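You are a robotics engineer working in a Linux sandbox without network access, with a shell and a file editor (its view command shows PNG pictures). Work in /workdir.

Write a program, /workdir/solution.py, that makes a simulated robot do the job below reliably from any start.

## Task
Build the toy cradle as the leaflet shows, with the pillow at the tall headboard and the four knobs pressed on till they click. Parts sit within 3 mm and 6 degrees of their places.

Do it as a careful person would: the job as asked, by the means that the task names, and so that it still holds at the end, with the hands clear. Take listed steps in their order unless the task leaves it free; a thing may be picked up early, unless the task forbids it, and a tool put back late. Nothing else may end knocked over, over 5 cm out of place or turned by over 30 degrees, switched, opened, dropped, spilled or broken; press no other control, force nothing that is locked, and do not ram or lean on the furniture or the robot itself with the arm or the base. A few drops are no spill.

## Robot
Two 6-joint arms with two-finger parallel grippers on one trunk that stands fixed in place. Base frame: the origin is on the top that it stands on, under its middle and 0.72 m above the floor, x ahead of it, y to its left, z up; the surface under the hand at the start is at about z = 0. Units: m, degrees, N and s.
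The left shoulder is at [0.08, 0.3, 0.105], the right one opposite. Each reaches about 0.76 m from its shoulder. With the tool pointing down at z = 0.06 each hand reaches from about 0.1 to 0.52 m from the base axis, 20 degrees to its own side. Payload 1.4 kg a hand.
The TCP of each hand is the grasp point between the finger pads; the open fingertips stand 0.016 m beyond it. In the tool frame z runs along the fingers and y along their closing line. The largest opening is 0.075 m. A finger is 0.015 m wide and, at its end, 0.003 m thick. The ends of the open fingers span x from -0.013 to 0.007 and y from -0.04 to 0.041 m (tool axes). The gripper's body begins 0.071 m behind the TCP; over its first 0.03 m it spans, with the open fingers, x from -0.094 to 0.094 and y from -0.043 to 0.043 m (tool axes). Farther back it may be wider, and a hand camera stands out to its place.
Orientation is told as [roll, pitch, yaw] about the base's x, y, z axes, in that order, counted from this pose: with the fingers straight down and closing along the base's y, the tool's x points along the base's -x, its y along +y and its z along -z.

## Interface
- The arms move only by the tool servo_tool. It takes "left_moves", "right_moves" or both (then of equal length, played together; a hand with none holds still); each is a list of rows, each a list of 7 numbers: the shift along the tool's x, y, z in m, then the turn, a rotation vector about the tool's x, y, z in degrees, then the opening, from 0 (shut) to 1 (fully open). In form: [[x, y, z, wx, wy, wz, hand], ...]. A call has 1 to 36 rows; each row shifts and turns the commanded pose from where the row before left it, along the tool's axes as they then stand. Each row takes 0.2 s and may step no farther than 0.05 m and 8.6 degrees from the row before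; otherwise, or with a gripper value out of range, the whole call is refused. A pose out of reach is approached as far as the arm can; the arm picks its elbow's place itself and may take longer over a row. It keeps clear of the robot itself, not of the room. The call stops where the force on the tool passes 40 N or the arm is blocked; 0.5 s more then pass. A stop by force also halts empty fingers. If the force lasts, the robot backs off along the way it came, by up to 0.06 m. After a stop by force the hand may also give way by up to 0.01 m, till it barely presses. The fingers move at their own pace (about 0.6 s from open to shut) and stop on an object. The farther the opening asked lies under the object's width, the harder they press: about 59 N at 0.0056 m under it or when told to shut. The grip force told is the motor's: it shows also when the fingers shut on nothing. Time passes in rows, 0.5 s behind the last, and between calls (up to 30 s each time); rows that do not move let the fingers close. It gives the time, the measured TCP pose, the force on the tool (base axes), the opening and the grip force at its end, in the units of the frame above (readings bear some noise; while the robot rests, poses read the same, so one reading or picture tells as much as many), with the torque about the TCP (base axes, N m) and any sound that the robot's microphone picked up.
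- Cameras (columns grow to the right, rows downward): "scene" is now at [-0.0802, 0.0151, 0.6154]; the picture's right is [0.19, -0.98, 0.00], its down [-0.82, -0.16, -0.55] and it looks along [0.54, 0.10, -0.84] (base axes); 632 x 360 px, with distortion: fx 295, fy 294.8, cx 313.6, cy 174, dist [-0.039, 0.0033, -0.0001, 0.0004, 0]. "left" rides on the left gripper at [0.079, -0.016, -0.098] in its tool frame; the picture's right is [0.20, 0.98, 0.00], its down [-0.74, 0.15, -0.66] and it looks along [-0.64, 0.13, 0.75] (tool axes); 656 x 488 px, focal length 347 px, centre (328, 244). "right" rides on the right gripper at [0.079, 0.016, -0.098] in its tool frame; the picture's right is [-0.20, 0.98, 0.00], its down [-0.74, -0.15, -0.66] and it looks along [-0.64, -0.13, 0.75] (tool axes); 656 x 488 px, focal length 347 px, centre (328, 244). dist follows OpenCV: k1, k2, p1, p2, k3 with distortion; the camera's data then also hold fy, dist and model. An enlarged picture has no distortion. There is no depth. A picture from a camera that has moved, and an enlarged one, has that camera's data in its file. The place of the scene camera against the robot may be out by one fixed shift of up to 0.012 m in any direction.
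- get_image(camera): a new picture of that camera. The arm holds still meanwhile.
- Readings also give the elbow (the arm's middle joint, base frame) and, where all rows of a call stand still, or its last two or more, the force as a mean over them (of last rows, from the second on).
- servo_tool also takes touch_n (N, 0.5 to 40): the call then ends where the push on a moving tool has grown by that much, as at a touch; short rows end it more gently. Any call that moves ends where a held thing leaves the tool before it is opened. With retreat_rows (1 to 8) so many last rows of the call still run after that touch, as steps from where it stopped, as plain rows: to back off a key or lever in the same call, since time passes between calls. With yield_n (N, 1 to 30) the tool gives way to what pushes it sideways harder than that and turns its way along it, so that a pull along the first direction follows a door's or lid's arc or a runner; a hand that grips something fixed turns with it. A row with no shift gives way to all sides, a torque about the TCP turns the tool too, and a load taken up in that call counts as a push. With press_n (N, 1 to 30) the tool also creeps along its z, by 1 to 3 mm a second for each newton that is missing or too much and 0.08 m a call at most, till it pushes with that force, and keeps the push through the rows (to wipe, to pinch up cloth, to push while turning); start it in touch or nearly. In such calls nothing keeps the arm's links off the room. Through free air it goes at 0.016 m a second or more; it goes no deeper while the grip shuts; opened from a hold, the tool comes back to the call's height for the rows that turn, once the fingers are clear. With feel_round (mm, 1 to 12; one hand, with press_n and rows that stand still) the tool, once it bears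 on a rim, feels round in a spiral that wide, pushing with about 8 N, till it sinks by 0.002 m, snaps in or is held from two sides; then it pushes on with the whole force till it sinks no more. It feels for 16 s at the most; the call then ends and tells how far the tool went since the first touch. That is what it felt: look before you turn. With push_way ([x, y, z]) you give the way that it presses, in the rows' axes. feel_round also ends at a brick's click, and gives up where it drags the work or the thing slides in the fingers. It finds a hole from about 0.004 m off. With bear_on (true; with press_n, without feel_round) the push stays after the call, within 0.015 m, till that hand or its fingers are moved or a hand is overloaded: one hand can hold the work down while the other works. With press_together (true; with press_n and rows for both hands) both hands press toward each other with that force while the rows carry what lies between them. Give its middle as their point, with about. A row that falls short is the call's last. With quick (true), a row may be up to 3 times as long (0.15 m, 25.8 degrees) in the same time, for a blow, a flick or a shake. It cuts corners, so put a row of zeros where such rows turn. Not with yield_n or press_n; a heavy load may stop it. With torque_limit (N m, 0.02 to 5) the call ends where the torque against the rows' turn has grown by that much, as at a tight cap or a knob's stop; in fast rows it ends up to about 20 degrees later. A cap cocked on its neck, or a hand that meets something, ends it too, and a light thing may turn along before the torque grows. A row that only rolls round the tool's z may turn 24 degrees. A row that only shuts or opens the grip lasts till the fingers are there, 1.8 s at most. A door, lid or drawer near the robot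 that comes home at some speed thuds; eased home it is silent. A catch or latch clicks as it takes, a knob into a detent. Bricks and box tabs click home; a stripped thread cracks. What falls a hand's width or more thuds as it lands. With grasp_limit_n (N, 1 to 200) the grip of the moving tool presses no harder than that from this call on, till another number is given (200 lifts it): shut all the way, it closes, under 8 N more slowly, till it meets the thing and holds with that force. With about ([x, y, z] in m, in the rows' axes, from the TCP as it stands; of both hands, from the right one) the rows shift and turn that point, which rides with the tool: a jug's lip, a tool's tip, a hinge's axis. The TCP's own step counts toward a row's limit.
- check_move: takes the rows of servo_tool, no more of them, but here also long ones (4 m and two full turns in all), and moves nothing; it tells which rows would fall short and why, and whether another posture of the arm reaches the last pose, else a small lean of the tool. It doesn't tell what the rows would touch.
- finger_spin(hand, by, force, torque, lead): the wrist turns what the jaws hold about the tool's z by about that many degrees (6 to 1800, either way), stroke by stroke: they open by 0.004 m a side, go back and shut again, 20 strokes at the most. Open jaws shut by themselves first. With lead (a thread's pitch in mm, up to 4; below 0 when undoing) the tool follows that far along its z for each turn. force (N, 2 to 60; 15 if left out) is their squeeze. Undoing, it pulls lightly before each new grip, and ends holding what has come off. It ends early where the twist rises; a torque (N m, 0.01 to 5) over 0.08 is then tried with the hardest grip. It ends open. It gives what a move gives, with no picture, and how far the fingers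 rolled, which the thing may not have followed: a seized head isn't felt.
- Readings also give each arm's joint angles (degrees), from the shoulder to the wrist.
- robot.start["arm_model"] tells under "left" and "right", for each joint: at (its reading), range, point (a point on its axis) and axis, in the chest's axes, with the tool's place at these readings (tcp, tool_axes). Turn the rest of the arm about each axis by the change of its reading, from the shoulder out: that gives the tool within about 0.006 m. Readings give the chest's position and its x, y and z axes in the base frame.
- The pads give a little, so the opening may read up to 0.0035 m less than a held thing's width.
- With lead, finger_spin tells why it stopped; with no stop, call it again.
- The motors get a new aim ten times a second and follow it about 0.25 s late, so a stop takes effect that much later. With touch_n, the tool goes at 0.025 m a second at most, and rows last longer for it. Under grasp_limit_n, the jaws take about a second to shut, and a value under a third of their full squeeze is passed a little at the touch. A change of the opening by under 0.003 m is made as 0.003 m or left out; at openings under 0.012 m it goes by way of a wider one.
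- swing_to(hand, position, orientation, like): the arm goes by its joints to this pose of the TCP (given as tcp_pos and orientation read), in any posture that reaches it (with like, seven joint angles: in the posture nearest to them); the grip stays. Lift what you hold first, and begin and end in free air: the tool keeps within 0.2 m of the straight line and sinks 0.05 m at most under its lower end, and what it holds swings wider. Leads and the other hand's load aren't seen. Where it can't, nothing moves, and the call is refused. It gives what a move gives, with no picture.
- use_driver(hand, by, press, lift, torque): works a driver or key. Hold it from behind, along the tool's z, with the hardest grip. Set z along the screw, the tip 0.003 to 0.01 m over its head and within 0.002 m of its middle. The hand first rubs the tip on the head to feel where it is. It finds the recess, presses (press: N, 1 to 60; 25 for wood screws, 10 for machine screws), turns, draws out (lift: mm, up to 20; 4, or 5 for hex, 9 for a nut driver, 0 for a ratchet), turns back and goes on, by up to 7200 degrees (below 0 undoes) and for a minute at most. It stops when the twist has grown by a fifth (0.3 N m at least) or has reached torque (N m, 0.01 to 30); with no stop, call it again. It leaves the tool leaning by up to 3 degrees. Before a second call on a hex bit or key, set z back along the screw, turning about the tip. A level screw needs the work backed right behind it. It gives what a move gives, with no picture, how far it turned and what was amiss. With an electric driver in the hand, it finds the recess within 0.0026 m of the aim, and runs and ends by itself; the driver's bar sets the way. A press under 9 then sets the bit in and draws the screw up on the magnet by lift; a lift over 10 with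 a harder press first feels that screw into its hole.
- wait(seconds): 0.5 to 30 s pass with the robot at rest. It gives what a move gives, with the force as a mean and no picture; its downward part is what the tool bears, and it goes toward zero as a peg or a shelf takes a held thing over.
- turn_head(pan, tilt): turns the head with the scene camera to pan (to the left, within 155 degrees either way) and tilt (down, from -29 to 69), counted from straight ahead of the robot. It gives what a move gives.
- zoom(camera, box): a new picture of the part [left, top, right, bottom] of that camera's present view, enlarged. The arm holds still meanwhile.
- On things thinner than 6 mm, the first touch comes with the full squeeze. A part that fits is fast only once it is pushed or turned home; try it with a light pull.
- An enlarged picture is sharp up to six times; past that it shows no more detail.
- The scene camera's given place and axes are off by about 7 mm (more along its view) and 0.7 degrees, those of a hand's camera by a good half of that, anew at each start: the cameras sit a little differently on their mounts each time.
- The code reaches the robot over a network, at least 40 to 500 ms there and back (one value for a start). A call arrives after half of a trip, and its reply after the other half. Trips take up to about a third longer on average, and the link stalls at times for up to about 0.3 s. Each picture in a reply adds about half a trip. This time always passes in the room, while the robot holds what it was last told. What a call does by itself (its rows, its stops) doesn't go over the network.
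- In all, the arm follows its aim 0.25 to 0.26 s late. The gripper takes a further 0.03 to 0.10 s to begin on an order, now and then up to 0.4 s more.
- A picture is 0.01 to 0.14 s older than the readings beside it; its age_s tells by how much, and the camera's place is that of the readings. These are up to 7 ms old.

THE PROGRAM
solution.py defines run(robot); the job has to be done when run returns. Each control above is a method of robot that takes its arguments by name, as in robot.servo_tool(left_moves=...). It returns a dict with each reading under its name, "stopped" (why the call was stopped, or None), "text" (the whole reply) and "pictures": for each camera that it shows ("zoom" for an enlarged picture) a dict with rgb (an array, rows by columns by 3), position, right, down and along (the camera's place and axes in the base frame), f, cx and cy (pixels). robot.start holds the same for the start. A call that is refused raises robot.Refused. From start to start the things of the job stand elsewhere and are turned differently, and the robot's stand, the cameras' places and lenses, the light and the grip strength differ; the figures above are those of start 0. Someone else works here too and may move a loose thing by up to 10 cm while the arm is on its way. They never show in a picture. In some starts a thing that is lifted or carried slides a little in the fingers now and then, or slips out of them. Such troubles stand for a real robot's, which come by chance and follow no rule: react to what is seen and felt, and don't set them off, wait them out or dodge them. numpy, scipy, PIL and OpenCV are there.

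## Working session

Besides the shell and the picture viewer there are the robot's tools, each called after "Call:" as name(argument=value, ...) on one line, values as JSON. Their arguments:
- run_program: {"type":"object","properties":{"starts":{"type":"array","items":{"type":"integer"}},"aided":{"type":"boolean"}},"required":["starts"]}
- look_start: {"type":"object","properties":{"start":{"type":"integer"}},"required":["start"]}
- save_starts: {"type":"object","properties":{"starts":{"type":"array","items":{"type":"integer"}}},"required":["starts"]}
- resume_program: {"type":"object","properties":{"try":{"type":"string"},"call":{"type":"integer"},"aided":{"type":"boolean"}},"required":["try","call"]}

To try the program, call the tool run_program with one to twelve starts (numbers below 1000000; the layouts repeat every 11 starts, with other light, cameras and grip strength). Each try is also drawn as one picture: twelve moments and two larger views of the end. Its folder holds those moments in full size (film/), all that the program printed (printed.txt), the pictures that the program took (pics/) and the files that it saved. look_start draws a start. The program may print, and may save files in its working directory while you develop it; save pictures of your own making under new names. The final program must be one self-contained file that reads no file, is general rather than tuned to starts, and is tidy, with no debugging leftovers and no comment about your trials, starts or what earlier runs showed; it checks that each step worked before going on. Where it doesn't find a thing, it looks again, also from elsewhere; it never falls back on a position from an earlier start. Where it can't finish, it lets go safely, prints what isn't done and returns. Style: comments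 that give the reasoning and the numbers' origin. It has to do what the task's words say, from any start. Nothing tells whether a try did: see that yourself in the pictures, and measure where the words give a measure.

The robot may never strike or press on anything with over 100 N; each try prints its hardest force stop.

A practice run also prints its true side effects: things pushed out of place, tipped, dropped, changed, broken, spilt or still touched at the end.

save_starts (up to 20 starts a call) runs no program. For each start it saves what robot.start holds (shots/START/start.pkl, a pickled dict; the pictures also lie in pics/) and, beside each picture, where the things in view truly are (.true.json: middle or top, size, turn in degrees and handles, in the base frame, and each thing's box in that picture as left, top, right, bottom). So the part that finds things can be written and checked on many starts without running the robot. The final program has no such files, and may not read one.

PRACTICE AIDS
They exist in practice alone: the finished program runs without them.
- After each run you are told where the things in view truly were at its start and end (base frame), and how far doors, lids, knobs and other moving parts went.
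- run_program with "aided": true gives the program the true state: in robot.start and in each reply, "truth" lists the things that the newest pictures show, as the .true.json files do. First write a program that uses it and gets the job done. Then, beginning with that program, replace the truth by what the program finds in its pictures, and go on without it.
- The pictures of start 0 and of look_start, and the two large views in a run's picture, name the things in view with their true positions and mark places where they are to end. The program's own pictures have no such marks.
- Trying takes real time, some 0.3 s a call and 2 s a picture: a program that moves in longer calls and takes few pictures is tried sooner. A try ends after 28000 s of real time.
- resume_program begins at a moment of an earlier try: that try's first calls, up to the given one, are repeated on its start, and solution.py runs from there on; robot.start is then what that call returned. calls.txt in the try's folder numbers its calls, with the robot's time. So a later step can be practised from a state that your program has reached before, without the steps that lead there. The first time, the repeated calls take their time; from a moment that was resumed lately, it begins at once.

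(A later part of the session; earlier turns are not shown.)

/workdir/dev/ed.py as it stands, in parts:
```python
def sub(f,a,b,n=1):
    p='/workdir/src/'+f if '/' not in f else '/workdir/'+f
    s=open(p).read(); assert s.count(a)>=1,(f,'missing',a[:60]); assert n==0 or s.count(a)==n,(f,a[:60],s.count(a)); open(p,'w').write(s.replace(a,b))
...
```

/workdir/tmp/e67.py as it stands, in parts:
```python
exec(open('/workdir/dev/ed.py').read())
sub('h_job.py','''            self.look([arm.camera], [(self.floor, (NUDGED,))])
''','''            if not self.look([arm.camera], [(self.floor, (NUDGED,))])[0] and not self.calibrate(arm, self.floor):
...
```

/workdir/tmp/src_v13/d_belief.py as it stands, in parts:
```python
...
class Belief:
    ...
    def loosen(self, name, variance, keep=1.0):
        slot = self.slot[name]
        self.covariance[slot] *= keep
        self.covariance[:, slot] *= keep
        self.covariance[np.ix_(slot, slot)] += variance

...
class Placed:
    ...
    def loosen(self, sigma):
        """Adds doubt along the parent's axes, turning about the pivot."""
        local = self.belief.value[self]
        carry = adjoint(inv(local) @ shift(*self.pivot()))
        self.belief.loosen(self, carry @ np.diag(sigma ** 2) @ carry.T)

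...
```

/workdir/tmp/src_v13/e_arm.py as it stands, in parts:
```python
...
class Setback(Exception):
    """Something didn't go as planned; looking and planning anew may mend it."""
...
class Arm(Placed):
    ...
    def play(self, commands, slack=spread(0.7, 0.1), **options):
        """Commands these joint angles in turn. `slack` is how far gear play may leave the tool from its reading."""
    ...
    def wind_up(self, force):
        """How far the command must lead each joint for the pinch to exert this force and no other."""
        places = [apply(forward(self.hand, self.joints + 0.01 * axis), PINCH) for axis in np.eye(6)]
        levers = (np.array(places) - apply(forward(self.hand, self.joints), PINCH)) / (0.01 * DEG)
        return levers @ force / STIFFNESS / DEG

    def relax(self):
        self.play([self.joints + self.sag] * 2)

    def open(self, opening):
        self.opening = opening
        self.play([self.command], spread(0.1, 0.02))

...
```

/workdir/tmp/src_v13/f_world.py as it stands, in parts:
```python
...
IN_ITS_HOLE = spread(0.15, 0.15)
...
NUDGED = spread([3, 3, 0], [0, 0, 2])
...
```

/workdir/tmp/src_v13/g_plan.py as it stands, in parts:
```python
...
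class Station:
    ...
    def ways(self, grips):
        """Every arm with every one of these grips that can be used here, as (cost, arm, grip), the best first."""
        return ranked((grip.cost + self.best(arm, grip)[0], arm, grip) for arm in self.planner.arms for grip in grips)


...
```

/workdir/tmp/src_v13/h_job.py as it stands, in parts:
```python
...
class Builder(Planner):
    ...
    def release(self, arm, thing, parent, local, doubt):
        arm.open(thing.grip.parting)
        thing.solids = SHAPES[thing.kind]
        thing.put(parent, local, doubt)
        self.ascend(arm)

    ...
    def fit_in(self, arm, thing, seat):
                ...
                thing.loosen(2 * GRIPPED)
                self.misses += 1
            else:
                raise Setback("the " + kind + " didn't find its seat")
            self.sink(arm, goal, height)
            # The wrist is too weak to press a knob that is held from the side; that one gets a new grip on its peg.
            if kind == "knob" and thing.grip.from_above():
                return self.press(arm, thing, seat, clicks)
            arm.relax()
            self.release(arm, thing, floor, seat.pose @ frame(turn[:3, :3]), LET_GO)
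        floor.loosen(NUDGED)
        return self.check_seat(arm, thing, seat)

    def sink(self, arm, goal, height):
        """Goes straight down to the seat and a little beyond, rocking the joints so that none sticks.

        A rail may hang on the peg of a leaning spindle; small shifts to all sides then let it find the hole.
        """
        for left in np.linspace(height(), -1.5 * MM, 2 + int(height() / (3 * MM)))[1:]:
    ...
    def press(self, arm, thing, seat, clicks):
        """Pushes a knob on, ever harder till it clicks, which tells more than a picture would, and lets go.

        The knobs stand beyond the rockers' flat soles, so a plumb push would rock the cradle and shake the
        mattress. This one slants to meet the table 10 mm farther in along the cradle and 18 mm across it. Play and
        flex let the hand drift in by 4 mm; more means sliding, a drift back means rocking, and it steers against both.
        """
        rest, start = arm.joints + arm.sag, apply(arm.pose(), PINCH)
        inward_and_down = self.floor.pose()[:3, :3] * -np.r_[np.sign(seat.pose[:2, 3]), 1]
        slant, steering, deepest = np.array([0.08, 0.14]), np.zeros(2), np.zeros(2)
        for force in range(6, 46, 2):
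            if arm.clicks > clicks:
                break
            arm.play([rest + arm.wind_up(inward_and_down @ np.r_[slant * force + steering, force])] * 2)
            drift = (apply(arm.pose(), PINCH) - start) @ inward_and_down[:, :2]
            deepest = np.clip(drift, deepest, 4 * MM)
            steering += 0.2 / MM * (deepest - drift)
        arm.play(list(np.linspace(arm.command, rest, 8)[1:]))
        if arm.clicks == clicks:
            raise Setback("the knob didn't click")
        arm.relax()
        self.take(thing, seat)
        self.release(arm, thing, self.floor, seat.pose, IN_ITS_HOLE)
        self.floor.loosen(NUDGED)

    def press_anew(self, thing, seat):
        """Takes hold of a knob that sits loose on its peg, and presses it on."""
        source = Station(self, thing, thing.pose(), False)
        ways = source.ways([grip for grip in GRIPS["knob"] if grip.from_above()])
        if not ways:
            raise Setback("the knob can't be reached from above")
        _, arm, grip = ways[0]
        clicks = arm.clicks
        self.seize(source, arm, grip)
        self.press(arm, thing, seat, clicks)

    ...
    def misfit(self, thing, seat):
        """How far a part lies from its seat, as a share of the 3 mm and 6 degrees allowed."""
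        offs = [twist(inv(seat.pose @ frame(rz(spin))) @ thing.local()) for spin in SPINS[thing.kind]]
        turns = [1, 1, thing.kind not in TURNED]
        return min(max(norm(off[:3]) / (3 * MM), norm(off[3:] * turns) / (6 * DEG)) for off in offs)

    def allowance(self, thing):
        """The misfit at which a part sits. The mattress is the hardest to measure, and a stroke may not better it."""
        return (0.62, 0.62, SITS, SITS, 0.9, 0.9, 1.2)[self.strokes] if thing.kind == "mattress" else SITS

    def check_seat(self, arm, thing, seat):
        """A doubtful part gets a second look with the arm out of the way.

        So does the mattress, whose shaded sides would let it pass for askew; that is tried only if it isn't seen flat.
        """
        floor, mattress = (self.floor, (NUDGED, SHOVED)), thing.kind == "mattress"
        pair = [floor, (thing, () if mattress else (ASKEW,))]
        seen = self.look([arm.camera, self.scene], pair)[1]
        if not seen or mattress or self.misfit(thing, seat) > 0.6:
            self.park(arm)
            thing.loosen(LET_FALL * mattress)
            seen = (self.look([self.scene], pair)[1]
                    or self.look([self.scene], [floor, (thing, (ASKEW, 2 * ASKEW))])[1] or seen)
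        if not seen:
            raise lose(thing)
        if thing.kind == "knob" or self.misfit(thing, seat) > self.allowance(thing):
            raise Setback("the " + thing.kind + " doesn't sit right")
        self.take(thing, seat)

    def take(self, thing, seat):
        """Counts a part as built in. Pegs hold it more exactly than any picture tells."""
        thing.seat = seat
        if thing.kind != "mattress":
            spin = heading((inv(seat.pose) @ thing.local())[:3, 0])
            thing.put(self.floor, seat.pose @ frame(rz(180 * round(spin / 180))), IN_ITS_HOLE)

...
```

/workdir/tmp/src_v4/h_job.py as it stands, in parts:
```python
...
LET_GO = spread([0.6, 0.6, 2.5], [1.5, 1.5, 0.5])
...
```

```bash
cd /workdir; cat src/e_arm.py
```

```text
# ---------------------------------------------------------------- moving an arm

# How far each joint's command may stray before friction lets it follow, in degrees, and the joints'
# stiffness in N m a radian; both from the readings as small moves and presses are made.
STICTION = np.array([0.55, 1.1, 0.95, 0.8, 0.7, 0.75])
STIFFNESS = np.array([80, 80, 80, 10, 10, 10])
# With the elbow shaken against the other joints the fingertips stay nearly where they are.
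SHAKE = STICTION * [1, 1, -1, 1, 1, 1]
FULL_OPENING, FINGERTIP = 75 * MM, 16 * MM
FIRM, GENTLE = 200, 8
PINCH = np.array([0, 0, 8 * MM])


class Setback(Exception):
    """Something didn't go as planned; looking and planning anew may mend it."""


class DeadEnd(Setback):
    """Even a thorough look has shown no way on."""


class Arm(Placed):
    """An arm's true tool pose is its readings, plus joint offsets and flex, plus a local remainder."""

    REMAINDER = spread(1.2, 0.25)
    # The readings are told to be 2 to 6 degrees off, most of it in the wrist. Flex is in degrees a metre.
    CALIBRATION = np.diag(np.array([1.3, 1.1, 1.3, 2.2, 1.4, 3, 2.5, 2, 3]) ** 2)

    def __init__(self, robot, hand, belief):
        super().__init__(belief, None, np.eye(4), self.REMAINDER)
        self.robot, self.hand = robot, hand
        belief.set(hand, np.zeros(9), self.CALIBRATION)
        self.camera = Camera(robot, hand, belief, self, camera_mount(hand), spread([3.5, 3.5, 3.5], 0.3))
        self.joints = self.command = self.reading(robot.start)
        self.width = self.opening = robot.start[hand + "_width"]
        self.sag, self.clicks, self.ceiling = np.zeros(6), 0, 0.0

    def reading(self, reply):
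        axes = Rotation.from_euler("xyz", reply[self.hand + "_orientation"], degrees=True).as_matrix() @ DOWN
        return inverse(self.hand, frame(axes, reply[self.hand + "_tcp_pos"]))

    def offsets(self, joints):
        """True less read angles; shoulder, elbow and wrist bend with the level length of what they carry."""
        known = self.belief.value[self.hand]
        slopes = (np.cumsum(joints[1:4]) - [0, BEND, 0]) * DEG
        levers = np.cumsum((np.array([UPPER_ARM, FOREARM, 0.15]) * np.sin(slopes))[::-1])[::-1]
        return known[:6] + np.r_[0, known[6:] * (levers - [0.4, 0.3, 0.05]), 0, 0]

    def pose_at(self, joints):
        return forward(self.hand, joints + self.offsets(joints)) @ self.local()

    def pose(self):
        return self.pose_at(self.joints)

    def aim(self, pose):
        """The readings at which the tool truly has this pose."""
        true = inverse(self.hand, pose @ inv(self.local()))
        return true - self.offsets(true - self.offsets(true))

    def names(self):
        return [self, self.hand]

    def pivot(self):
        return np.zeros(3)

    def bodies(self):
        return gripper(self.pose(), self.width) + links(self.hand, self.joints)

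    def note(self, reply, slack):
        """Takes in a reply. What was learnt of the remainder fades over 0.2 m or 60 degrees of travel."""
        joints = self.reading(reply)
        travel = twist(inv(forward(self.hand, self.joints)) @ forward(self.hand, joints))
        keep = math.exp(-norm(travel[:3]) / 0.2 - norm(travel[3:]) / (60 * DEG))
        self.belief.value[self] = untwist(keep * twist(self.local()))
        self.belief.loosen(self, np.diag((1 - keep ** 2) * self.REMAINDER ** 2 + slack ** 2), keep)
        self.joints, self.width = joints, reply[self.hand + "_width"]
        self.clicks += "snap" in reply["text"] or "click" in reply["text"]

    def rows(self, start, end):
        """Rows from one command to another, evenly in the joints, within 35 mm and 7 degrees each."""
        count = 1
        while True:
            poses = [forward(self.hand, joints) for joints in np.linspace(start, end, count + 1)]
            steps = np.array([twist(inv(a) @ b) for a, b in zip(poses, poses[1:])]) / spread(1000, 1)
            excess = max(np.linalg.norm(steps[:, :3], axis=1).max() / 0.035,
                         np.linalg.norm(steps[:, 3:], axis=1).max() / 7)
            if excess <= 1:
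                return [step.tolist() + [min(1.0, self.opening / FULL_OPENING)] for step in steps]
            count = math.ceil(count * excess)

    def play(self, commands, slack=spread(0.7, 0.1), **options):
        """Commands these joint angles in turn. `slack` is how far gear play may leave the tool from its reading."""
        rows = [row for a, b in zip([self.command] + commands, commands) for row in self.rows(a, b)]
        for first in range(0, len(rows), 36):
            reply = self.robot.servo_tool(**{self.hand + "_moves": rows[first:first + 36]}, **options)
            self.note(reply, slack)
            if reply["stopped"]:
                # A stop sets the command to the reading.
                self.command = self.joints
                raise Setback(reply["stopped"])
        self.command = commands[-1]

    def glide(self, path, pace=90.0):
        """Goes through these readings, each joint's command led by its friction so that the tool keeps to them.

        The joints trail unequally, the more the faster they turn; `pace` limits their degrees a row.
        """
        commands = []
        for start, end in zip([self.joints] + path, path):
            lead = STICTION * np.clip((end - start) / 0.3, -0.8, 0.8)
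            commands += list(np.linspace(start, end, 2 + int(np.abs(end - start).max() / pace))[1:] + self.sag + lead)
        self.play(commands + commands[-1:])

    def shake(self, joints, sizes):
        """Rocks the command about these angles, two rows to a side, which centres the joints in their friction."""
        centre = joints + self.sag
        self.play([centre + SHAKE * size * (-1) ** k for k, size in enumerate(sizes) for _ in range(2)] + [centre] * 2,
                  spread(0.25, 0.04))

    def settle(self, joints):
        """Comes to rest at these readings, to about half a millimetre once the sag here is known."""
        self.shake(joints, np.linspace(1.8, 0.5, 14))
        self.sag = self.sag + 0.65 * np.clip(joints - self.joints, -2, 2)

    def raised(self, joints, height):
        """These readings with the shoulder alone turned to lift the pinch by about `height`."""
        lever = norm(apply(forward(self.hand, joints), PINCH)[:2] - arm_base(self.hand)[:2]) - SHOULDER_OUT
        return joints - [0, height / lever / DEG, 0, 0, 0, 0]

    def lower(self, height):
        """Sinks by the shoulder alone, so friction keeps the other joints just where they have settled.

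        If something is in the way, the push ends at about 3 N.
        """
        goal, command = self.raised(self.joints, -height)[1], self.command.copy()
        command[1] = goal + self.sag[1] + 0.5 * STICTION[1]
        for _ in range(4):
            self.play(list(np.linspace(self.command, command, 4)[1:]), spread(0.1, 0.02))
            if goal - self.joints[1] < 0.06:
                break
            command[1] += min(goal - self.joints[1], 0.45)

    def wind_up(self, force):
        """How far the command must lead each joint for the pinch to exert this force and no other."""
        places = [apply(forward(self.hand, self.joints + 0.01 * axis), PINCH) for axis in np.eye(6)]
        levers = (np.array(places) - apply(forward(self.hand, self.joints), PINCH)) / (0.01 * DEG)
        return levers @ force / STIFFNESS / DEG

    def relax(self):
        self.play([self.joints + self.sag] * 2)

    def open(self, opening):
        self.opening = opening
        self.play([self.command], spread(0.1, 0.02))

    def shut(self, force):
        """The gripper may start 0.5 s late, and a gentle grip closes slowly, so the rows wait for it.

        Foam that gives way can end the call as if it had left the tool; the closing then goes on.
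        """
        self.opening, commands = 0.0, [self.command] * (4 if force == FIRM else 12)
        for _ in range(3):
            try:
                return self.play(commands, spread(0.1, 0.02), grasp_limit_n=force)
            except Setback as stop:
                if "left the tool" not in str(stop):
                    raise
```

```bash
cd /workdir; cat src/g_plan.py
```

```text
# ---------------------------------------------------------------- planning

class Grip:
    """A way to hold a part: the tool's pose in the part's frame, and the openings before and after closing."""

    def __init__(self, hold, width, cost, opening, force):
        self.hold, self.width, self.cost, self.opening, self.force = hold, width, cost, opening, force
        self.parting = opening if force == FIRM else width + 4 * MM

    def from_above(self):
        return self.hold[2, 2] < -0.7

    def holds(self, width):
        """Whether an opening means that the part is between the fingers; pads give 3.5 mm, foam by a third."""
        return (self.width - 4.5 * MM if self.force == FIRM else 0.3 * self.width) < width < self.width + 2 * MM


def grips(point, yaws, width, cost=0.0, room=18, force=FIRM):
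    """Grips with the fingertips at `point`. The wedge-shaped fingers stand upright at a tilt of 20 degrees."""
    return [Grip(tool(np.array(point) * MM, yaw, tilt) @ shift(z=-FINGERTIP), width * MM,
                 cost + ((tilt - 18) / 22) ** 2, (width + room) * MM, force)
            for yaw in yaws for tilt in range(-20, 41, 10)]


def steep_grips(point, yaws, width, room=18, tilts=(-80, -70, -60, -50, 55, 60, 70, 90, 110)):
    """Grips for a part on its side, 3 mm past its axis.

    The hand clears the table at tilts from -35 to 40 degrees, so those near 55 and -50 here can also stand it up.
    """
    return [Grip(tool(np.array(point) * MM, yaw, tilt) @ shift(z=3 * MM - FINGERTIP), width * MM,
                 5, (width + room) * MM, FIRM)
            for yaw in yaws for tilt in tilts]


PEG_GRIPS = [grip for y in (-45, 45) for grip in grips((0, y, 73), range(0, 360, 45), 6.6, 4)
             + steep_grips((0, y, 76), (0, 180), 6.6, 10)]
GRIPS = {
    "headboard": grips((0, 0, 63), (90, 270), 7) + PEG_GRIPS,
    "footboard": grips((0, 0, 33), (90, 270), 7) + PEG_GRIPS,
    "spindle": grips((0, 0, 29), (0,), 15) + steep_grips((0, 0, 36), (0,), 15),
    # With the pillow far from the hand's camera, it is hard to see where the mattress ends.
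    "mattress": [grip for x in (-10, -5, 0, 5, 10) for yaw, cost in ((0, 1.2), (180, 0))
                 for grip in grips((x, 0, 7), (yaw,), 58, cost + abs(x) / 50, 16, GENTLE)]
    + grips((53, 0, 20.5), (90, 270), 34, 3, force=GENTLE) + grips((53, 0, 20.5), (0, 180), 46, 3, force=GENTLE),
    "rail": [grip for x in (-40, 0, 40) for grip in grips((x, 0, 3.5), (0, 180), 16, abs(x) / 30)],
    # A knob on its head is first laid on its side. In a corner, one on its side may have to be taken by its ends.
    "knob": grips((0, 0, 9.5), (0,), 20) + steep_grips((0, 0, 15), (0,), 20)
    + steep_grips((0, 0, 15), (0,), 20, tilts=(-150, -135, -120, -100, 125, 140, 155))
    + [Grip(inv(LYING["knob"][0]) @ grip.hold, grip.width, grip.cost, grip.opening, FIRM)
       for grip in grips((0, 0, 4), (90, 270), 24, 6)],
}
STROKES = [grip for x in (-15, 0) for grip in grips((x, 0, 16), range(0, 360, 45), 0, -x / 30, room=10)]
# The turns about its z that leave a part as it was, and how far it slides over pegs or into holes.
SPINS = {"headboard": (0, 180), "footboard": (0, 180), "spindle": range(0, 360, 15), "mattress": (0,), "rail": (0, 180),
         "knob": range(0, 360, 15)}
TURNED = ("spindle", "knob")
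ENTRY = {"headboard": 11 * MM, "footboard": 11 * MM, "spindle": 11 * MM, "mattress": 0.0, "rail": 19 * MM,
         "knob": 9 * MM}
# The other toy's parts are not modelled; they are all lower than this.
CLUTTER = 0.05


def ranked(options):
    """Those of some (cost, ...) options that are possible, the cheapest first."""
    return sorted((option for option in options if option[0] < math.inf), key=lambda option: option[0])


def strain(arm, pose):
    """A cost for joints near their ends, a wrist far from straight and a long reach, where the arm settles poorly.

    The pose must allow a lift of 15 mm.
    """
    offsets = arm.belief.value[arm.hand][:6]
    joints = inverse(arm.hand, pose) - offsets
    margin = leeway(joints)
    if margin > 2:
        margin = min(margin, leeway(inverse(arm.hand, shift(z=15 * MM) @ pose) - offsets))
    if margin <= 2:
        return math.inf
    reach = norm(pose[:2, 3] - arm_base(arm.hand)[:2])
    return ((max(0, 22 - margin) / 12) ** 2 + ((joints[4] - 90) / 35) ** 2 + (joints[5] / 80) ** 2
            + (max(0, reach - 0.38) / 0.2) ** 2)


def stooping(pose, opening):
    """A cost for a hand whose body comes low over the clutter; infinite if it meets the table."""
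    low = [body.corners()[:, 2].min() for body in gripper(pose, opening)]
    return math.inf if min(low) < 0.5 * MM or low[2] < 0.012 else (max(0, CLUTTER - low[2]) / 0.02) ** 2


def nearness(gap, least, ample):
    """A cost for a gap: none if it is ample, infinite under the least."""
    return math.inf if gap < least else 3 * (max(0, ample - gap) / (ample - least)) ** 2


def column(arm, pose, rise):
    """Readings from a pose straight up; where the arm can't go straight, the shoulder swings it up."""
    path, height = [arm.aim(pose)], 0.0
    while height < rise - 1e-6:
        stride = min(6 * MM + height / 3, 20 * MM, rise - height)
        joints = arm.aim(shift(z=stride) @ arm.pose_at(path[-1]))
        path.append(joints if leeway(joints) > 1 else arm.raised(path[-1], stride))
        height += stride
    return path


def stance(arm, bearing, radius, height, tilt):
    """Readings with the hand at a bearing from its shoulder, counted outward."""
    yaw = SIDE[arm.hand] * bearing
    return arm.aim(tool(arm_base(arm.hand) * [1, 1, 0] + rz(yaw) @ [radius, 0, height], yaw, tilt))


class Station:
    """One end of a move: the poses that a part may have there, each with a cost, among the other things."""

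    def __init__(self, planner, thing, pose, placing):
        self.planner, self.thing, self.pose, self.placing, self.known = planner, thing, pose, placing, {}
        # The fingers can't follow the mattress all the way down between the spindles.
        drops = range(0, 32, 4) if placing and thing.kind == "mattress" else (0,)
        self.poses = [(drop / 20, shift(z=drop * MM) @ pose @ frame(rz(spin)))
                      for spin in SPINS[thing.kind] for drop in drops]
        self.obstacles = planner.obstacles(thing)
        near = planner.part_points(but=[thing])
        near = near[np.linalg.norm(near[:, :2] - pose[:2, 3], axis=1) < 0.16]
        own = Body(SHAPES[thing.kind], pose).corners()[:, 2]
        self.rise = max(near[:, 2].max(initial=CLUTTER), own.max()) + 0.025 - own.min()

    def options(self, arm, grip):
        """The costs that are quick to reckon. Stood up with the camera above it, a part would hide its own foot."""
        poses = [pose @ grip.hold for _, pose in self.poses]
        return sorted((cost + strain(arm, pose) + self.planner.wariness(arm, pose)
                       + 9 * (self.placing and pose[2, 0] > 0.7), k)
                      for k, ((cost, _), pose) in enumerate(zip(self.poses, poses)))

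    def bound(self, arm, grip):
        return self.options(arm, grip)[0][0]

    def crowding(self, arm, grip, pose):
        """Costs for stooping, and for coming near anything on the way down to a pose."""
        part, opening = Body(SHAPES[self.thing.kind], inv(grip.hold)), grip.parting if self.placing else grip.opening
        hand = gripper(np.eye(4), opening)
        yield stooping(pose, opening)
        path = column(arm, pose, self.rise)
        poses = [arm.pose_at(joints) for joints in path]
        yield nearness(self.obstacles.gap(hand, poses, 6 * MM), MM, 6 * MM)
        # The robot refuses poses that come within about 8 mm of its own foot, upper arm or mast.
        gaps = [Obstacles(links(arm.hand, path[k])[:2] + [MAST]).gap(hand, [poses[k]], 0.02) for k in (0, -1)]
        yield nearness(min(gaps), 0.01, 0.02)
        if not self.placing:
            yield nearness(Obstacles([part.moved(pose)]).gap(hand, poses, 4 * MM), MM, 4 * MM)
        free = [above for above in poses if above[2, 3] > pose[2, 3] + ENTRY[self.thing.kind] + 6 * MM]
        yield nearness(self.obstacles.gap([part], free, 5 * MM), MM, 5 * MM)

    def best(self, arm, grip):
        """The least cost of this arm and grip here, and the part's pose that has it."""
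        if (arm, grip) not in self.known:
            best = (math.inf, None)
            for cost, k in self.options(arm, grip):
                pose = self.poses[k][1]
                # These are slow to reckon, so they are added only while the pose may still be the best.
                costs = self.crowding(arm, grip, pose @ grip.hold)
                while cost < best[0]:
                    more = next(costs, None)
                    best, cost = ((cost, pose), cost) if more is None else (best, cost + more)
            self.known[arm, grip] = best
        return self.known[arm, grip]

    def ways(self, grips):
        """Every arm with every one of these grips that can be used here, as (cost, arm, grip), the best first."""
        return ranked((grip.cost + self.best(arm, grip)[0], arm, grip) for arm in self.planner.arms for grip in grips)


class Move:
    """A part's way from one station to another in one hand; its cost is infinite if there is none."""

    def __init__(self, source, target):
        self.source, self.target, self.cost = source, target, math.inf
        ways = [(grip.cost, arm, grip) for arm in source.planner.arms for grip in GRIPS[source.thing.kind]]
        bounds = [cost + source.bound(arm, grip) + target.bound(arm, grip) for cost, arm, grip in ways]
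        for k in np.argsort(bounds):
            cost, arm, grip = ways[k]
            if bounds[k] < self.cost and cost + source.best(arm, grip)[0] < self.cost:
                cost += source.best(arm, grip)[0] + target.best(arm, grip)[0]
                if cost < self.cost:
                    self.cost, self.arm, self.grip = cost, arm, grip


class Planner(World):
    def __init__(self, robot):
        super().__init__(robot)
        self.tried = []

    def wariness(self, arm, pose):
        """A cost for poses like those already tried for the seat at hand, so that other ways get their turn."""
        changes = [twist(inv(pose) @ before) for other, before in self.tried if other is arm]
        return sum(0.8 * math.exp(-(norm(change[:3]) / 0.03) ** 2 - (norm(change[3:]) / (20 * DEG)) ** 2)
                   for change in changes)

    def part_points(self, but):
        return skin([thing.body() for thing in self.things if thing.kind != "leaflet" and thing not in but])

    def obstacles(self, thing):
        """All but the thing and the arms, of which only the feet count, as the other arm makes way."""
        return Obstacles(self.bodies([thing, *self.arms]) + [links(arm.hand, arm.joints)[0] for arm in self.arms])

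    def in_hand(self, arm):
        return next((thing for thing in self.things if thing.parent is arm), None)

    def route(self, arm, goal):
        """The shortest of some paths, lifted or drawn in at either end, that keeps 20 mm clear if any does."""
        start, thing = arm.joints, self.in_hand(arm)
        load = gripper(np.eye(4), max(arm.width, arm.opening))
        if thing:
            load.append(Body(SHAPES[thing.kind], thing.local()))
        obstacles, corners = self.obstacles(thing), np.vstack([body.corners() for body in load])

        def gap(path):
            poses = [arm.pose_at(joints) for a, b in zip(path, path[1:])
                     for joints in np.linspace(a, b, 2 + int(np.abs(b - a).max() / 3))]
            lowest = min(apply(pose, corners)[:, 2].min() for pose in poses)
            return obstacles.gap(load, poses, min(0.02, lowest - CLUTTER))

        def ways_out(joints):
            lifted = arm.raised(joints, 0.05)
            drawn_in = [stance(arm, -joints[0], radius, 0.24, 25) * [1, 1, 1, 1, 1, 0] + joints * [0, 0, 0, 0, 0, 1]
                        for radius in (0.28, 0.2)]
            return [[], [lifted]] + [[via] for via in drawn_in] + [[lifted, via] for via in drawn_in]

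        paths = [[start] + out + into[::-1] + [goal] for out in ways_out(start) for into in ways_out(goal)]
        paths.sort(key=lambda path: np.abs(np.diff(path, axis=0)).max(1).sum())
        wanted, best = min(gap([start, start]), gap([goal, goal])) - MM, (-math.inf, None)
        for path in paths:
            best = max(best, (gap(path), path), key=lambda option: option[0])
            if best[0] >= wanted:
                break
        if best[0] < min(wanted, 5 * MM):
            raise Setback("no clear way for the arm")
        return best[1][1:]

    def stroking(self, thing, pose, way):
        """The best (cost, arm, grip) for a stroke along `way` over the mattress, with room to sink 4 mm into it."""
        obstacles, hand = self.obstacles(thing), gripper(np.eye(4), STROKES[0].opening)
        sweep = [shift(*side * way / 2 + [0, 0, height * MM]) @ pose
                 for side in (-1, 1) for height in range(-4, 100, 8)]
        best = (math.inf, None, None)
        ways = ranked((grip.cost + strain(arm, pose @ grip.hold) + self.wariness(arm, pose @ grip.hold), arm, grip)
                      for arm in self.arms for grip in STROKES)
        for cost, arm, grip in ways:
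            if cost < best[0]:
                cost += 2 * nearness(obstacles.gap(hand, [at @ grip.hold for at in sweep], 0.01), 2 * MM, 0.01)
                best = min(best, (cost, arm, grip), key=lambda option: option[0])
        return best

    def free_spots(self, kind, rest, overview):
        """The level moves that leave a part at rest with 12 mm of bare table around it."""
        overview.pose = self.scene.pose()
        blue = (self.plan_view(overview, TABLE, 0) > 0.3).astype(np.uint8)
        bare = cv2.morphologyEx(blue, cv2.MORPH_CLOSE, np.ones((3, 3)))
        room = cv2.distanceTransform(bare, cv2.DIST_L2, 3) * PLAN_CELL
        outline = skin([Body(SHAPES[kind], rest)])[::5]
        for (x, y), yaw in itertools.product(PLAN[45:190:7, 90:410:7].reshape(-1, 2), range(0, 360, 30)):
            spot = frame(rz(yaw), (x, y, 0))
            cells = ((apply(spot, outline)[:, :2] - PLAN[0, 0]) / PLAN_CELL).astype(int)
            if room[cells[:, 0], cells[:, 1]].min() > 0.012:
                yield spot

    def stopover(self, thing, ways, targets, overview):
        """The best (cost, arm, grip, pose) for putting a part on the table in one of these ways.

        The cost of taking it on to one of the targets counts too. If no spot allows that, a part that is held
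        or has fallen goes to any handy spot, at a high cost; from there, another stopover may be found.
        """
        kind, spots = thing.kind, []
        legs = [ways] + ([ranked(way for target in targets for way in target.ways(GRIPS[kind]))] if targets else [])
        # A board or spindle may stand on its pegs, but will easily topple.
        upright = (0, np.eye(4)) if kind in ON_TABLE else (12, shift(z=ENTRY[kind]))
        for risk, rest in [upright, *zip((0, 4), LYING.get(kind, []))]:
            turns = [rest @ frame(rz(spin)) for spin in (0, 180) if spin in SPINS[kind]]
            holds = [ranked((cost + stooping(turn @ grip.hold, grip.opening), arm, turn @ grip.hold)
                            for cost, arm, grip in leg for turn in turns)[:10] for leg in legs]
            for spot in self.free_spots(kind, rest, overview) if all(holds) else []:
                bound = sum(min(cost + strain(arm, spot @ hold) for cost, arm, hold in leg) for leg in holds)
                spots.append((risk + bound, risk, spot @ rest))
        best = (math.inf, None, None, None)
        for bound, risk, pose in ranked(spots)[:60:3]:
            if bound < best[0] - 0.5:
                landing, leaving = Station(self, thing, pose, True), Station(self, thing, pose, False)
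                more = risk + min((Move(leaving, target).cost for target in targets), default=0)
                for cost, arm, grip in ways:
                    if more + cost + landing.bound(arm, grip) < best[0]:
                        total = more + cost + landing.best(arm, grip)[0]
                        best = min(best, (total, arm, grip, pose), key=lambda way: way[0])
        if best[0] == math.inf and targets and (thing.held() or thing.lies()):
            cost, *way = self.stopover(thing, ways, (), overview)
            return (cost + 50, *way)
        return best
```

```bash
cd /workdir; cat > tmp/e68.py <<'EOF'
exec(open('/workdir/dev/ed.py').read())
sub('h_job.py', '''        for force in range(6, 46, 2):
            if arm.clicks > clicks:
                break
            arm.play([rest + arm.wind_up(inward_and_down @ np.r_[slant * force + steering, force])] * 2)
''', '''        for force in range(6, 46, 2):
            lead = arm.wind_up(inward_and_down @ np.r_[slant * force + steering, force])
            if arm.clicks > clicks or np.abs(lead).max() > MOST_LEAD:
                break
            arm.play([rest + lead] * 2)
''')
sub('h_job.py', '''        if arm.clicks == clicks:
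            raise Setback("the knob didn't click")
        arm.relax()
        self.take(thing, seat)
        self.release(arm, thing, self.floor, seat.pose, IN_ITS_HOLE)
        self.floor.loosen(NUDGED)
''', '''        arm.relax()
        clicked = arm.clicks > clicks
        if clicked:
            self.take(thing, seat)
        # One that hasn't clicked is left on its peg for a better grip.
        self.release(arm, thing, self.floor, seat.pose, IN_ITS_HOLE if clicked else LET_GO)
        self.floor.loosen(NUDGED)
        if not clicked:
            self.check_seat(arm, thing, seat)
''')
sub('h_job.py', '''        _, arm, grip = ways[0]
        clicks = arm.clicks
''', '''        # The more upright the hand, the less of the push its weak wrist has to bear.
        _, arm, grip = min(ways, key=lambda way: way[0] + 8 * way[2].hold[2, 2])
        clicks = arm.clicks
''')
sub('e_arm.py', '''# With the elbow shaken''', '''# The robot takes an arm for blocked when a joint trails its command by some 15 degrees.
MOST_LEAD = 14
# With the elbow shaken''')
sub('h_job.py', '''        if thing.kind == "knob" or self.misfit(thing, seat) > self.allowance(thing):
            raise Setback("the " + thing.kind + " doesn't sit right")
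''', '''        if thing.kind == "knob":
            raise Setback("the knob hasn't clicked")
        if self.misfit(thing, seat) > self.allowance(thing):
            raise Setback("the " + thing.kind + " doesn't sit right")
''')
EOF
python3 tmp/e68.py; ls dev/resume.txt 2>/dev/null; python3 build.py dev; cat sm; cat dev/hook.py | head -120
```

```text
2361 lines
#!/usr/bin/env python3
# sm RUN [start]: one line per try plus the anomalies
import sys,glob,re
for d in sorted(glob.glob('/workdir/runs/%s_start%s'%(sys.argv[1],sys.argv[2] if len(sys.argv)>2 else '*')),key=lambda d:int(d.split('start')[1])):
    try: L=open(d+'/log.txt').read().split('\n')
    except: print(d,'no log'); continue
    sits=''.join(l.split()[2][0] for l in L if ' SITS ' in l); mis=[float(L[i-1].split()[2]) for i,l in enumerate(L) if ' SITS ' in l and 'misfit' in L[i-1]]
    print('==',d.split('/')[-1],sits,'worst misfit %.2f'%max(mis+[0]),'snaps',sum('snap' in l for l in L),[l.strip() for l in L if 'END' in l]); last=''; n=0
    for l in L:
        if re.search(r'PICK|FIT|SETDOWN',l): last=' '.join(l.split()[1:5])[:32]
        if re.search(r'!!|>> servo_tool stopped|out of reach|thud|CRASH|HOOKERR|seek \w+ (False|None)|SETDOWN|NOTE',l) and 'snap' not in l:
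            n+=1
            if n<14: print('  ',re.sub(' +',' ',l)[:170],'<',last)
# dev instrumentation, appended by build.py in dev builds only
import time as _t, pickle as _p, traceback as _tb, os as _os
np.set_printoptions(precision=2,suppress=True,linewidth=200)
_CPU=_t.process_time()+700; _LOG=None; _N=[0]; _CALL=[0]; _CLOCK=[0]
def say(*a):
    global _LOG
    if _LOG is None: _LOG=open('log.txt','w')
    print('%4d'%_CALL[0],*a,file=_LOG,flush=True)
def tw(x): return np.r_[x[:3]*1000,x[3:]/DEG]
def brief(P): return '(%.1f %.1f %.1f yaw %.1f lean %.1f)'%(*(P[:3,3]*1000),heading(P[:3,0]),lean(P))
def label(t): return getattr(t,'kind',None) or getattr(t,'hand',None) or getattr(t,'name','?')
def _draw(fit,txt):
    im=fit.shot.rgb[:,:,::-1].astype(np.uint8).copy(); m=fit.marks
    if len(m)>=8:
        for u,h in zip(m.shot.project(m.points)[0],fit.hits): cv2.circle(im,tuple((u*4).round().astype(int)),4,(0,255,0) if h else (0,0,255),-1,cv2.LINE_AA,2)
    cv2.putText(im,txt,(3,im.shape[0]-6),0,0.5,(0,255,255),1); _os.makedirs('fits',exist_ok=True); cv2.imwrite('fits/%03d.jpg'%_N[0],im,[1,80])
def _wrap(cls,name,after=None,before=None):
    f=getattr(cls,name)
    def g(*a,**k):
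        try:
            if before: before(*a,**k)
        except Exception: say('HOOKERR',_tb.format_exc())
        try: r=f(*a,**k)
        except Exception as e:
            if not getattr(e,'_said',0): e._said=1; say('!!',name,type(e).__name__,e, '' if isinstance(e,Setback) else _tb.format_exc())
            raise
        try:
            if after: after(r,*a,**k)
        except Exception: say('HOOKERR',_tb.format_exc())
        return r
    setattr(cls,name,g)
def _m(fit,w,shot,cam,thing,extra=None):
    _N[0]+=1; t='#%d %s sees %s n=%d sup %.2f fill %.2f sur %.1f%s'%(_N[0],cam.name,label(thing),len(fit.marks),fit.support,fit.fill(),fit.surprise,'' if extra is None else ' +%.0f'%(extra[0]*1000))
    say('     ',t,tw(fit.twist)); _draw(fit,t); _keep(fit,t)
import zlib as _z
_wrap(Shot,'__init__',lambda r,s,p,pose,t: setattr(s,'crc',_z.crc32(np.ascontiguousarray(p['rgb']).tobytes())))
def _keep(fit,t):
    s=fit.shot; _P(open('fits/%03d.pkl'%_N[0],'wb')).dump(dict(t=t,crc=s.crc,f=s.f,middle=s.middle,pose=s.pose,bodies=fit.bodies,others=fit.others,anchor=fit.anchor,prior=fit.prior,twist=fit.twist))
_wrap(World,'measure',_m)
_wrap(World,'see',lambda r,w,s,c,t,*a,**k: r or say('      see ->',r,label(t)))
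_wrap(World,'guesses',lambda r,w,s,k,*a,**kk: say('guess',[('%.2f'%sc,brief(p)) for sc,p in r.items()]))
_wrap(World,'seek',lambda r,w,c,o,t,*a,**k: say('seek',t.kind,r,brief(t.pose())))
class _Spy:
    def __init__(s,r): s._r=r; s.truth={}
    def __getattr__(s,n):
        f=getattr(s._r,n)
        if n in('start','Refused'): return f
        def g(**k):
            if _t.process_time()>_CPU: raise RuntimeError('dev limit')
            r=f(**k); _CALL[0]+=1; _CLOCK[0]=r.get('clock',_CLOCK[0])
            odd=[l for l in r['text'].split('\n') if l and not l.startswith(('left_','right_','chest','head pan','clock','left joints allow','right joints allow'))] if n not in('zoom','get_image') else []
            if odd or r['stopped']: say('   >>',n,r['stopped'],odd)
            if r.get('truth'): s.truth=r['truth']
            return r
        return g
exec(open('/workdir/dev/hook2.py').read())
_run=run
def run(robot):
    t=_t.process_time()
    try: _run(_Spy(robot))
    except Exception as e: say('CRASH',_tb.format_exc()); print('CRASH',repr(e)[:80])
    finally: say('END clock',_CLOCK[0],'cpu %.0f'%(_t.process_time()-t))
```

```bash
cd /workdir; cat dev/hook2.py; cat tmp/t11.py
```

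```text
def _tr(w,kind,P):
    T=[t for t in (w.robot.truth or []) if t['name'].endswith(kind)]
    if not T: return ''
    t=min(T,key=lambda t:norm(np.array(t['centre'][:2])-P[:2,3])); return 'TRUE %s yaw %s tilt %s'%(t['centre'],t['yaw'],t.get('tilt'))
def _g(g): h=g.hold; return 'tilt %.0f at %s'%(math.acos(np.clip(-h[2,2],-1,1))/DEG*(1 if h[2,0]<0 else -1),apply(h,[0,0,FINGERTIP])*1000)
def _note(r,a,reply,s): a.force=np.array(reply.get(a.hand+"_mean force") or reply[a.hand+"_wrist_force"])
_wrap(Arm,'note',_note)
_wrap(Builder,'seize',before=lambda w,s,a,g: say('PICK',s.thing.kind,a.hand,'cost %.1f'%(g.cost+s.best(a,g)[0]),_g(g),brief(s.thing.pose())))
_wrap(Builder,'grasp',lambda r,w,a,t,g,h: say('  grasp w %.1f'%(a.width*1000),'off',tw(twist(t.local()@h))))
def _hi(r,w,a,goal,points,*k):
    miss=apply(a.pose_at(a.raised(a.joints,-r)),points)-apply(goal(),points); t=w.in_hand(a)
    say('  home_in left %.1f miss'%(r*1000),(miss[:,:2]*1000).ravel(),'n',_S[0],*(['hold',tw(twist(shift(*-PINCH)@t.local()@inv(_H[0])@shift(*PINCH)))] if t else []))
_S=[0]; _H=[np.eye(4)]
_wrap(Builder,'grasp',lambda r,w,a,t,g,h: _H.__setitem__(0,t.local()))
_wrap(Builder,'home_in',_hi,lambda *a:_S.__setitem__(0,0))
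_wrap(Arm,'settle',lambda r,a,j: (_S.__setitem__(0,_S[0]+1),say('    settle err',a.joints-j)))
_Z=[0]
_wrap(Arm,'lower',lambda r,a,h: say('  lower %.1f went %.1f F'%(h*1000,(_Z[0]-a.pose()[2,3])*1000),a.force),lambda a,h:_Z.__setitem__(0,a.pose()[2,3]))
_wrap(Builder,'sink',lambda r,w,a,g,h: say('  sink h %.1f'%(h()*1000),'off',tw(twist(inv(g(0))@a.pose())),'F',a.force))
_wrap(Builder,'fit_in',before=lambda w,a,t,s: say('FIT',t.kind,s.pose[:3,3]*1000))
_wrap(Builder,'set_down',before=lambda w,a,t,s: say('SETDOWN',t.kind,brief(s)))
_wrap(Builder,'misfit',lambda r,w,t,s: say('  misfit %.2f'%r,t.kind,tw(twist(inv(s.pose)@t.local()))))
_wrap(Builder,'check_seat')
_wrap(Builder,'fetch'); _wrap(Builder,'press'); _wrap(Builder,'stroke',before=lambda *a: say('FIT stroke'))
_wrap(Builder,'put_aside')
_wrap(Builder,'audit',lambda r,w: say('NOTE audit',r) if r else 0,lambda w: say('AUDIT'))
_wrap(Builder,'take',lambda r,w,t,s: say('SITS',t.kind,'floor',brief(w.floor.pose()),_tr(w,'floor',w.floor.pose()),'|',_tr(w,t.kind,t.pose())))
_wrap(Arm,'wind_up',lambda r,a,f: say('    press',f,'pinch',apply(a.pose(),PINCH)*1000,'F',a.force))
_wrap(Planner,'stopover',lambda r,*a: say('stopover',r[0]))
_wrap(Builder,'back_off')
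_wrap(Arm,'shut',lambda r,a,f: say('    shut w %.1f'%(a.width*1000)))
import json as _json
_SEATS=sum(STEPS,[])
_SOL={id(s):'%s:%d'%(k,i) for k,v in SHAPES.items() for i,s in enumerate(v)}
_GR={}
class _P(_p.Pickler):
    def persistent_id(s,o):
        if isinstance(o,_Spy): return 'robot'
        if isinstance(o,Seat): return 'seat %d'%_SEATS.index(o)
        if isinstance(o,Solid) and id(o) in _SOL: return 'solid '+_SOL[id(o)]
        if isinstance(o,Grip) and id(o) in _GR: return 'grip '+_GR[id(o)]
        if isinstance(o,list) and len(o) and isinstance(o[0],Solid):
            for k,v in SHAPES.items():
                if v is o: return 'shape '+k
        if isinstance(o,type) and globals().get(o.__name__) is o and o.__module__==Arm.__module__: return o.__name__
        if isinstance(o,dict) and 'rgb' in o: return 'lens '+_json.dumps({k:v for k,v in o.items() if k in('f','cx','cy','dist')},default=list)
def _save(w,*a):
    _os.makedirs('state',exist_ok=True); _P(open('state/%d.pkl'%_CALL[0],'wb')).dump(w)
def _load(f,robot):
    class U(_p.Unpickler):
        def persistent_load(s,i):
            a,_,b=i.partition(' ')
            if a=='solid': return SHAPES[b.split(':')[0]][int(b.split(':')[1])]
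            return robot if a=='robot' else _json.loads(b) if a=='lens' else _SEATS[int(b)] if a=='seat' else SHAPES[b] if a=='shape' else globals()[i]
    return U(open(f,'rb')).load()
_wrap(Builder,'advance',before=_save)
_run0=run
def run(robot):
    if _os.path.exists('/workdir/dev/resume.txt'):
        r,c=open('/workdir/dev/resume.txt').read().split(); _CALL[0]=int(c)
        w=_load('/workdir/runs/%s/state/%s.pkl'%(r,c),robot); globals().get('RESUME',Builder.finish)(w)
    else: _run0(robot)
import glob,re,sys,numpy as np
np.set_printoptions(precision=1,suppress=True,linewidth=220)
def vec(s): return np.array([float(x) for x in s.split()])
for f in sorted(sum([glob.glob('/workdir/runs/%s*/log.txt'%r) for r in sys.argv[1:]],[])):
    P=[]; seat=None
    for l in open(f):
        m=re.search(r'FIT knob \[(.*?)\]',l)
        if m: seat=vec(m.group(1)); P=[]
        m=re.search(r'press \[(.*?)\] pinch \[(.*?)\] F \[(.*?)\]',l)
        if m and seat is not None: P.append([vec(g) for g in m.groups()])
        m=re.search(r'SITS knob floor \(\S+ \S+ \S+ yaw (\S+)',l)
        if m and P:
            a=np.radians(float(m.group(1))); R=np.array([[np.cos(a),np.sin(a)],[-np.sin(a),np.cos(a)]]); s=-np.sign(seat[:2])
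            P=np.array(P); d=(P[:,1,:2]-P[0,1,:2])@R.T*s; c=P[:,0,:2]@R.T*s; F=-P[:,2,:2]@R.T*s
            print(f.split('/')[-2][:3],f.split('start')[1][:2],'N%2d'%-P[-1,0,2],'slant %5.2f %5.2f'%tuple(c[-1]/-P[-1,0,2]),'read %5.2f %5.2f'%tuple(F[-3:].mean(0)/max(P[-3:,2,2].mean(),1)),'in-x',d[[1,-1],0] if len(d)>1 else '','in-y',d[1:,1],'dz %.1f'%(P[-1,1,2]-P[min(1,len(P)-1),1,2])); P=[]
```

Call:
run_program(starts=[75])

```text
start 75: the program ran to its end; ended at 2536 s after 912 calls; force stops 0; side effects: none; picture: runs/059_start75/film.png
truly, at the start (base frame, m): cradle floor middle [0.334, 0.077, 0.018], turned 171.0 degrees; headboard middle [0.305, 0.368, 0.054], turned -86.0 degrees; footboard middle [0.308, 0.318, 0.053], turned -86.0 degrees; spindle middle [0.281, 0.266, 0.048], turned -86.0 degrees; spindle middle [0.341, 0.27, 0.048], turned -86.0 degrees; spindle middle [0.285, 0.22, 0.048], turned -86.0 degrees; spindle middle [0.344, 0.224, 0.048], turned -86.0 degrees; cradle mattress middle [0.602, -0.307, 0.013], turned -98.0 degrees; cradle rail middle [0.203, -0.214, 0.005], turned 72.0 degrees; cradle rail middle [0.368, -0.158, 0.005], turned -90.0 degrees; cradle knob middle [0.422, -0.211, 0.012], turned -32.0 degrees; cradle knob middle [0.513, -0.22, 0.012], turned 172.0 degrees; cradle knob middle [0.331, -0.364, 0.012], turned 137.0 degrees; cradle knob middle [0.399, -0.312, 0.012], turned 42.0 degrees; peg holder middle [0.309, 0.297, 0.008], turned -86.0 degrees; soother middle [0.438, 0.44, 0.015], turned -90.0 degrees
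truly, at the end (base frame, m): cradle floor middle [0.333, 0.077, 0.018], turned 171.0 degrees; headboard middle [0.251, 0.09, 0.074], turned 171.0 degrees; footboard middle [0.416, 0.064, 0.073], turned 171.0 degrees; spindle middle [0.299, 0.037, 0.068], turned -129.0 degrees; spindle middle [0.368, 0.117, 0.068], turned -114.0 degrees; spindle middle [0.313, 0.126, 0.068], turned -98.0 degrees; spindle middle [0.355, 0.028, 0.068], turned -144.0 degrees; cradle mattress middle [0.333, 0.077, 0.049], turned -9.0 degrees; cradle rail middle [0.34, 0.121, 0.107], turned 171.0 degrees; cradle rail middle [0.327, 0.033, 0.107], turned -9.0 degrees; cradle knob middle [0.424, 0.109, 0.124], turned 5.0 degrees; cradle knob middle [0.244, 0.045, 0.124], turned -136.0 degrees; cradle knob middle [0.409, 0.02, 0.124], turned -158.0 degrees; cradle knob middle [0.258, 0.134, 0.124], turned 108.0 degrees; right doll leg middle [0.27, 0.505, 0.016], turned -90.0 degrees; left doll leg middle [0.346, 0.505, 0.016], turned -90.0 degrees
The cradle is built.
```

```bash
cd /workdir; ./sm 059; python3 tmp/t11.py 059; grep -nE "PICK knob|FIT knob|SITS knob|!!|snap|misfit.*knob" runs/059_start75/log.txt | cut -c1-190
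```

```text
== 059_start75 hfssssmrrkkkk worst misfit 0.33 snaps 4 ['912 END clock 2525.6 cpu 91']
    338 SETDOWN mattress (262.0 -60.0 0.0 yaw 150.0 lean 0.0) < SETDOWN mattress (262.0 -60.0
    398 !! check_seat Setback the mattress doesn't sit right  < FIT mattress [ 0.
    424 !! check_seat Setback the mattress doesn't sit right  < FIT stroke
    664 !! check_seat Setback the knob hasn't clicked  < FIT knob [-84. -45.
059 75 N24 slant  0.07  0.14 read  0.04  0.09 in-x [1.3 3.8] in-y [ 0.6  1.3  2.   3.2  3.5 -3.9 -2.5 -2.2 -2.  -1.6 -1.4 -1.3 -1.6 -1.4 -1.3] dz -5.5
059 75 N26 slant  0.05  0.18 read  0.05  0.11 in-x [1.6 5.5] in-y [ 0.6  0.6  0.5  0.4  0.5  0.  -0.2 -0.2 -0.4 -1.5] dz -6.8
059 75 N26 slant  0.09  0.08 read  0.05  0.10 in-x [0.1 0.8] in-y [1.2 1.8 2.5 3.6 4.  4.2 4.8 5.6 6.3 6.5] dz -7.2
059 75 N18 slant  0.10  0.16 read  0.00  0.07 in-x [-0.8  0.5] in-y [-0.3 -0.2  0.1  0.  -0.3 -0.7] dz -2.3
464: 398 !! check_seat Setback the mattress doesn't sit right 
491: 424 !! check_seat Setback the mattress doesn't sit right 
704: 598 PICK knob right cost 3.0 tilt 40 at [0.  0.  9.5] (418.8 -205.7 -0.0 yaw 0.2 lean 0.0)
723: 618 FIT knob [-84. -45. 112.]
794: 664   misfit 0.30 knob [ 0.12 -0.47  0.76  0.42  0.06 -0.  ]
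795: 664 !! check_seat Setback the knob hasn't clicked 
796: 666   misfit 0.30 knob [ 0.12 -0.47  0.76  0.42  0.06 -0.  ]
797: 666   misfit 30.16 knob [  0.12 -90.47   0.76   0.42   0.06  -0.  ]
798: 666   misfit 55.96 knob [-167.88   -0.47    0.76    0.42    0.06   -0.  ]
799: 666   misfit 63.57 knob [-167.88  -90.47    0.76    0.42    0.06   -0.  ]
800: 666   misfit 0.30 knob [ 0.12 -0.47  0.76  0.42  0.06 -0.  ]
801: 666 PICK knob left cost 0.0 tilt 20 at [0.  0.  9.5] (417.6 115.4 112.8 yaw 171.8 lean 0.4)
844: 701    >> servo_tool None ['heard: snap']
846: 703 SITS knob floor (328.0 82.4 0.0 yaw 171.8 lean 0.0)  | 
847: 705 PICK knob right cost 0.4 tilt 30 at [0.  0.  9.5] (330.7 -359.3 -0.0 yaw 0.7 lean 0.0)
863: 723 FIT knob [-84.  45. 112.]
939: 773    >> servo_tool None ['heard: snap']
941: 775 SITS knob floor (327.7 82.2 0.0 yaw 171.7 lean 0.0)  | 
942: 777 PICK knob right cost 0.4 tilt 30 at [0.  0.  9.5] (398.0 -306.2 -0.0 yaw -0.3 lean 0.0)
958: 795 FIT knob [ 84. -45. 112.]
1022: 837    >> servo_tool None ['heard: snap']
1024: 839 SITS knob floor (327.5 82.3 0.0 yaw 171.8 lean 0.0)  | 
1025: 841 PICK knob right cost 0.2 tilt 20 at [0.  0.  9.5] (511.0 -212.5 -0.0 yaw 0.8 lean 0.0)
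1043: 862 FIT knob [ 84.  45. 112.]
1085: 892    >> servo_tool None ['heard: snap']
1087: 894 SITS knob floor (327.8 82.2 0.0 yaw 172.0 lean 0.0)  | 
1112: 909   misfit 0.06 knob [-0.03 -0.18  0.07  0.09 -0.06  0.01]
1114: 910   misfit 0.11 knob [-0.06 -0.28  0.17 -0.03 -0.25  0.02]
1116: 911   misfit 0.12 knob [-0.18 -0.22  0.23 -0.17 -0.38  0.03]
1118: 912   misfit 0.12 knob [-0.28 -0.01  0.22 -0.06 -0.37  0.06]
```

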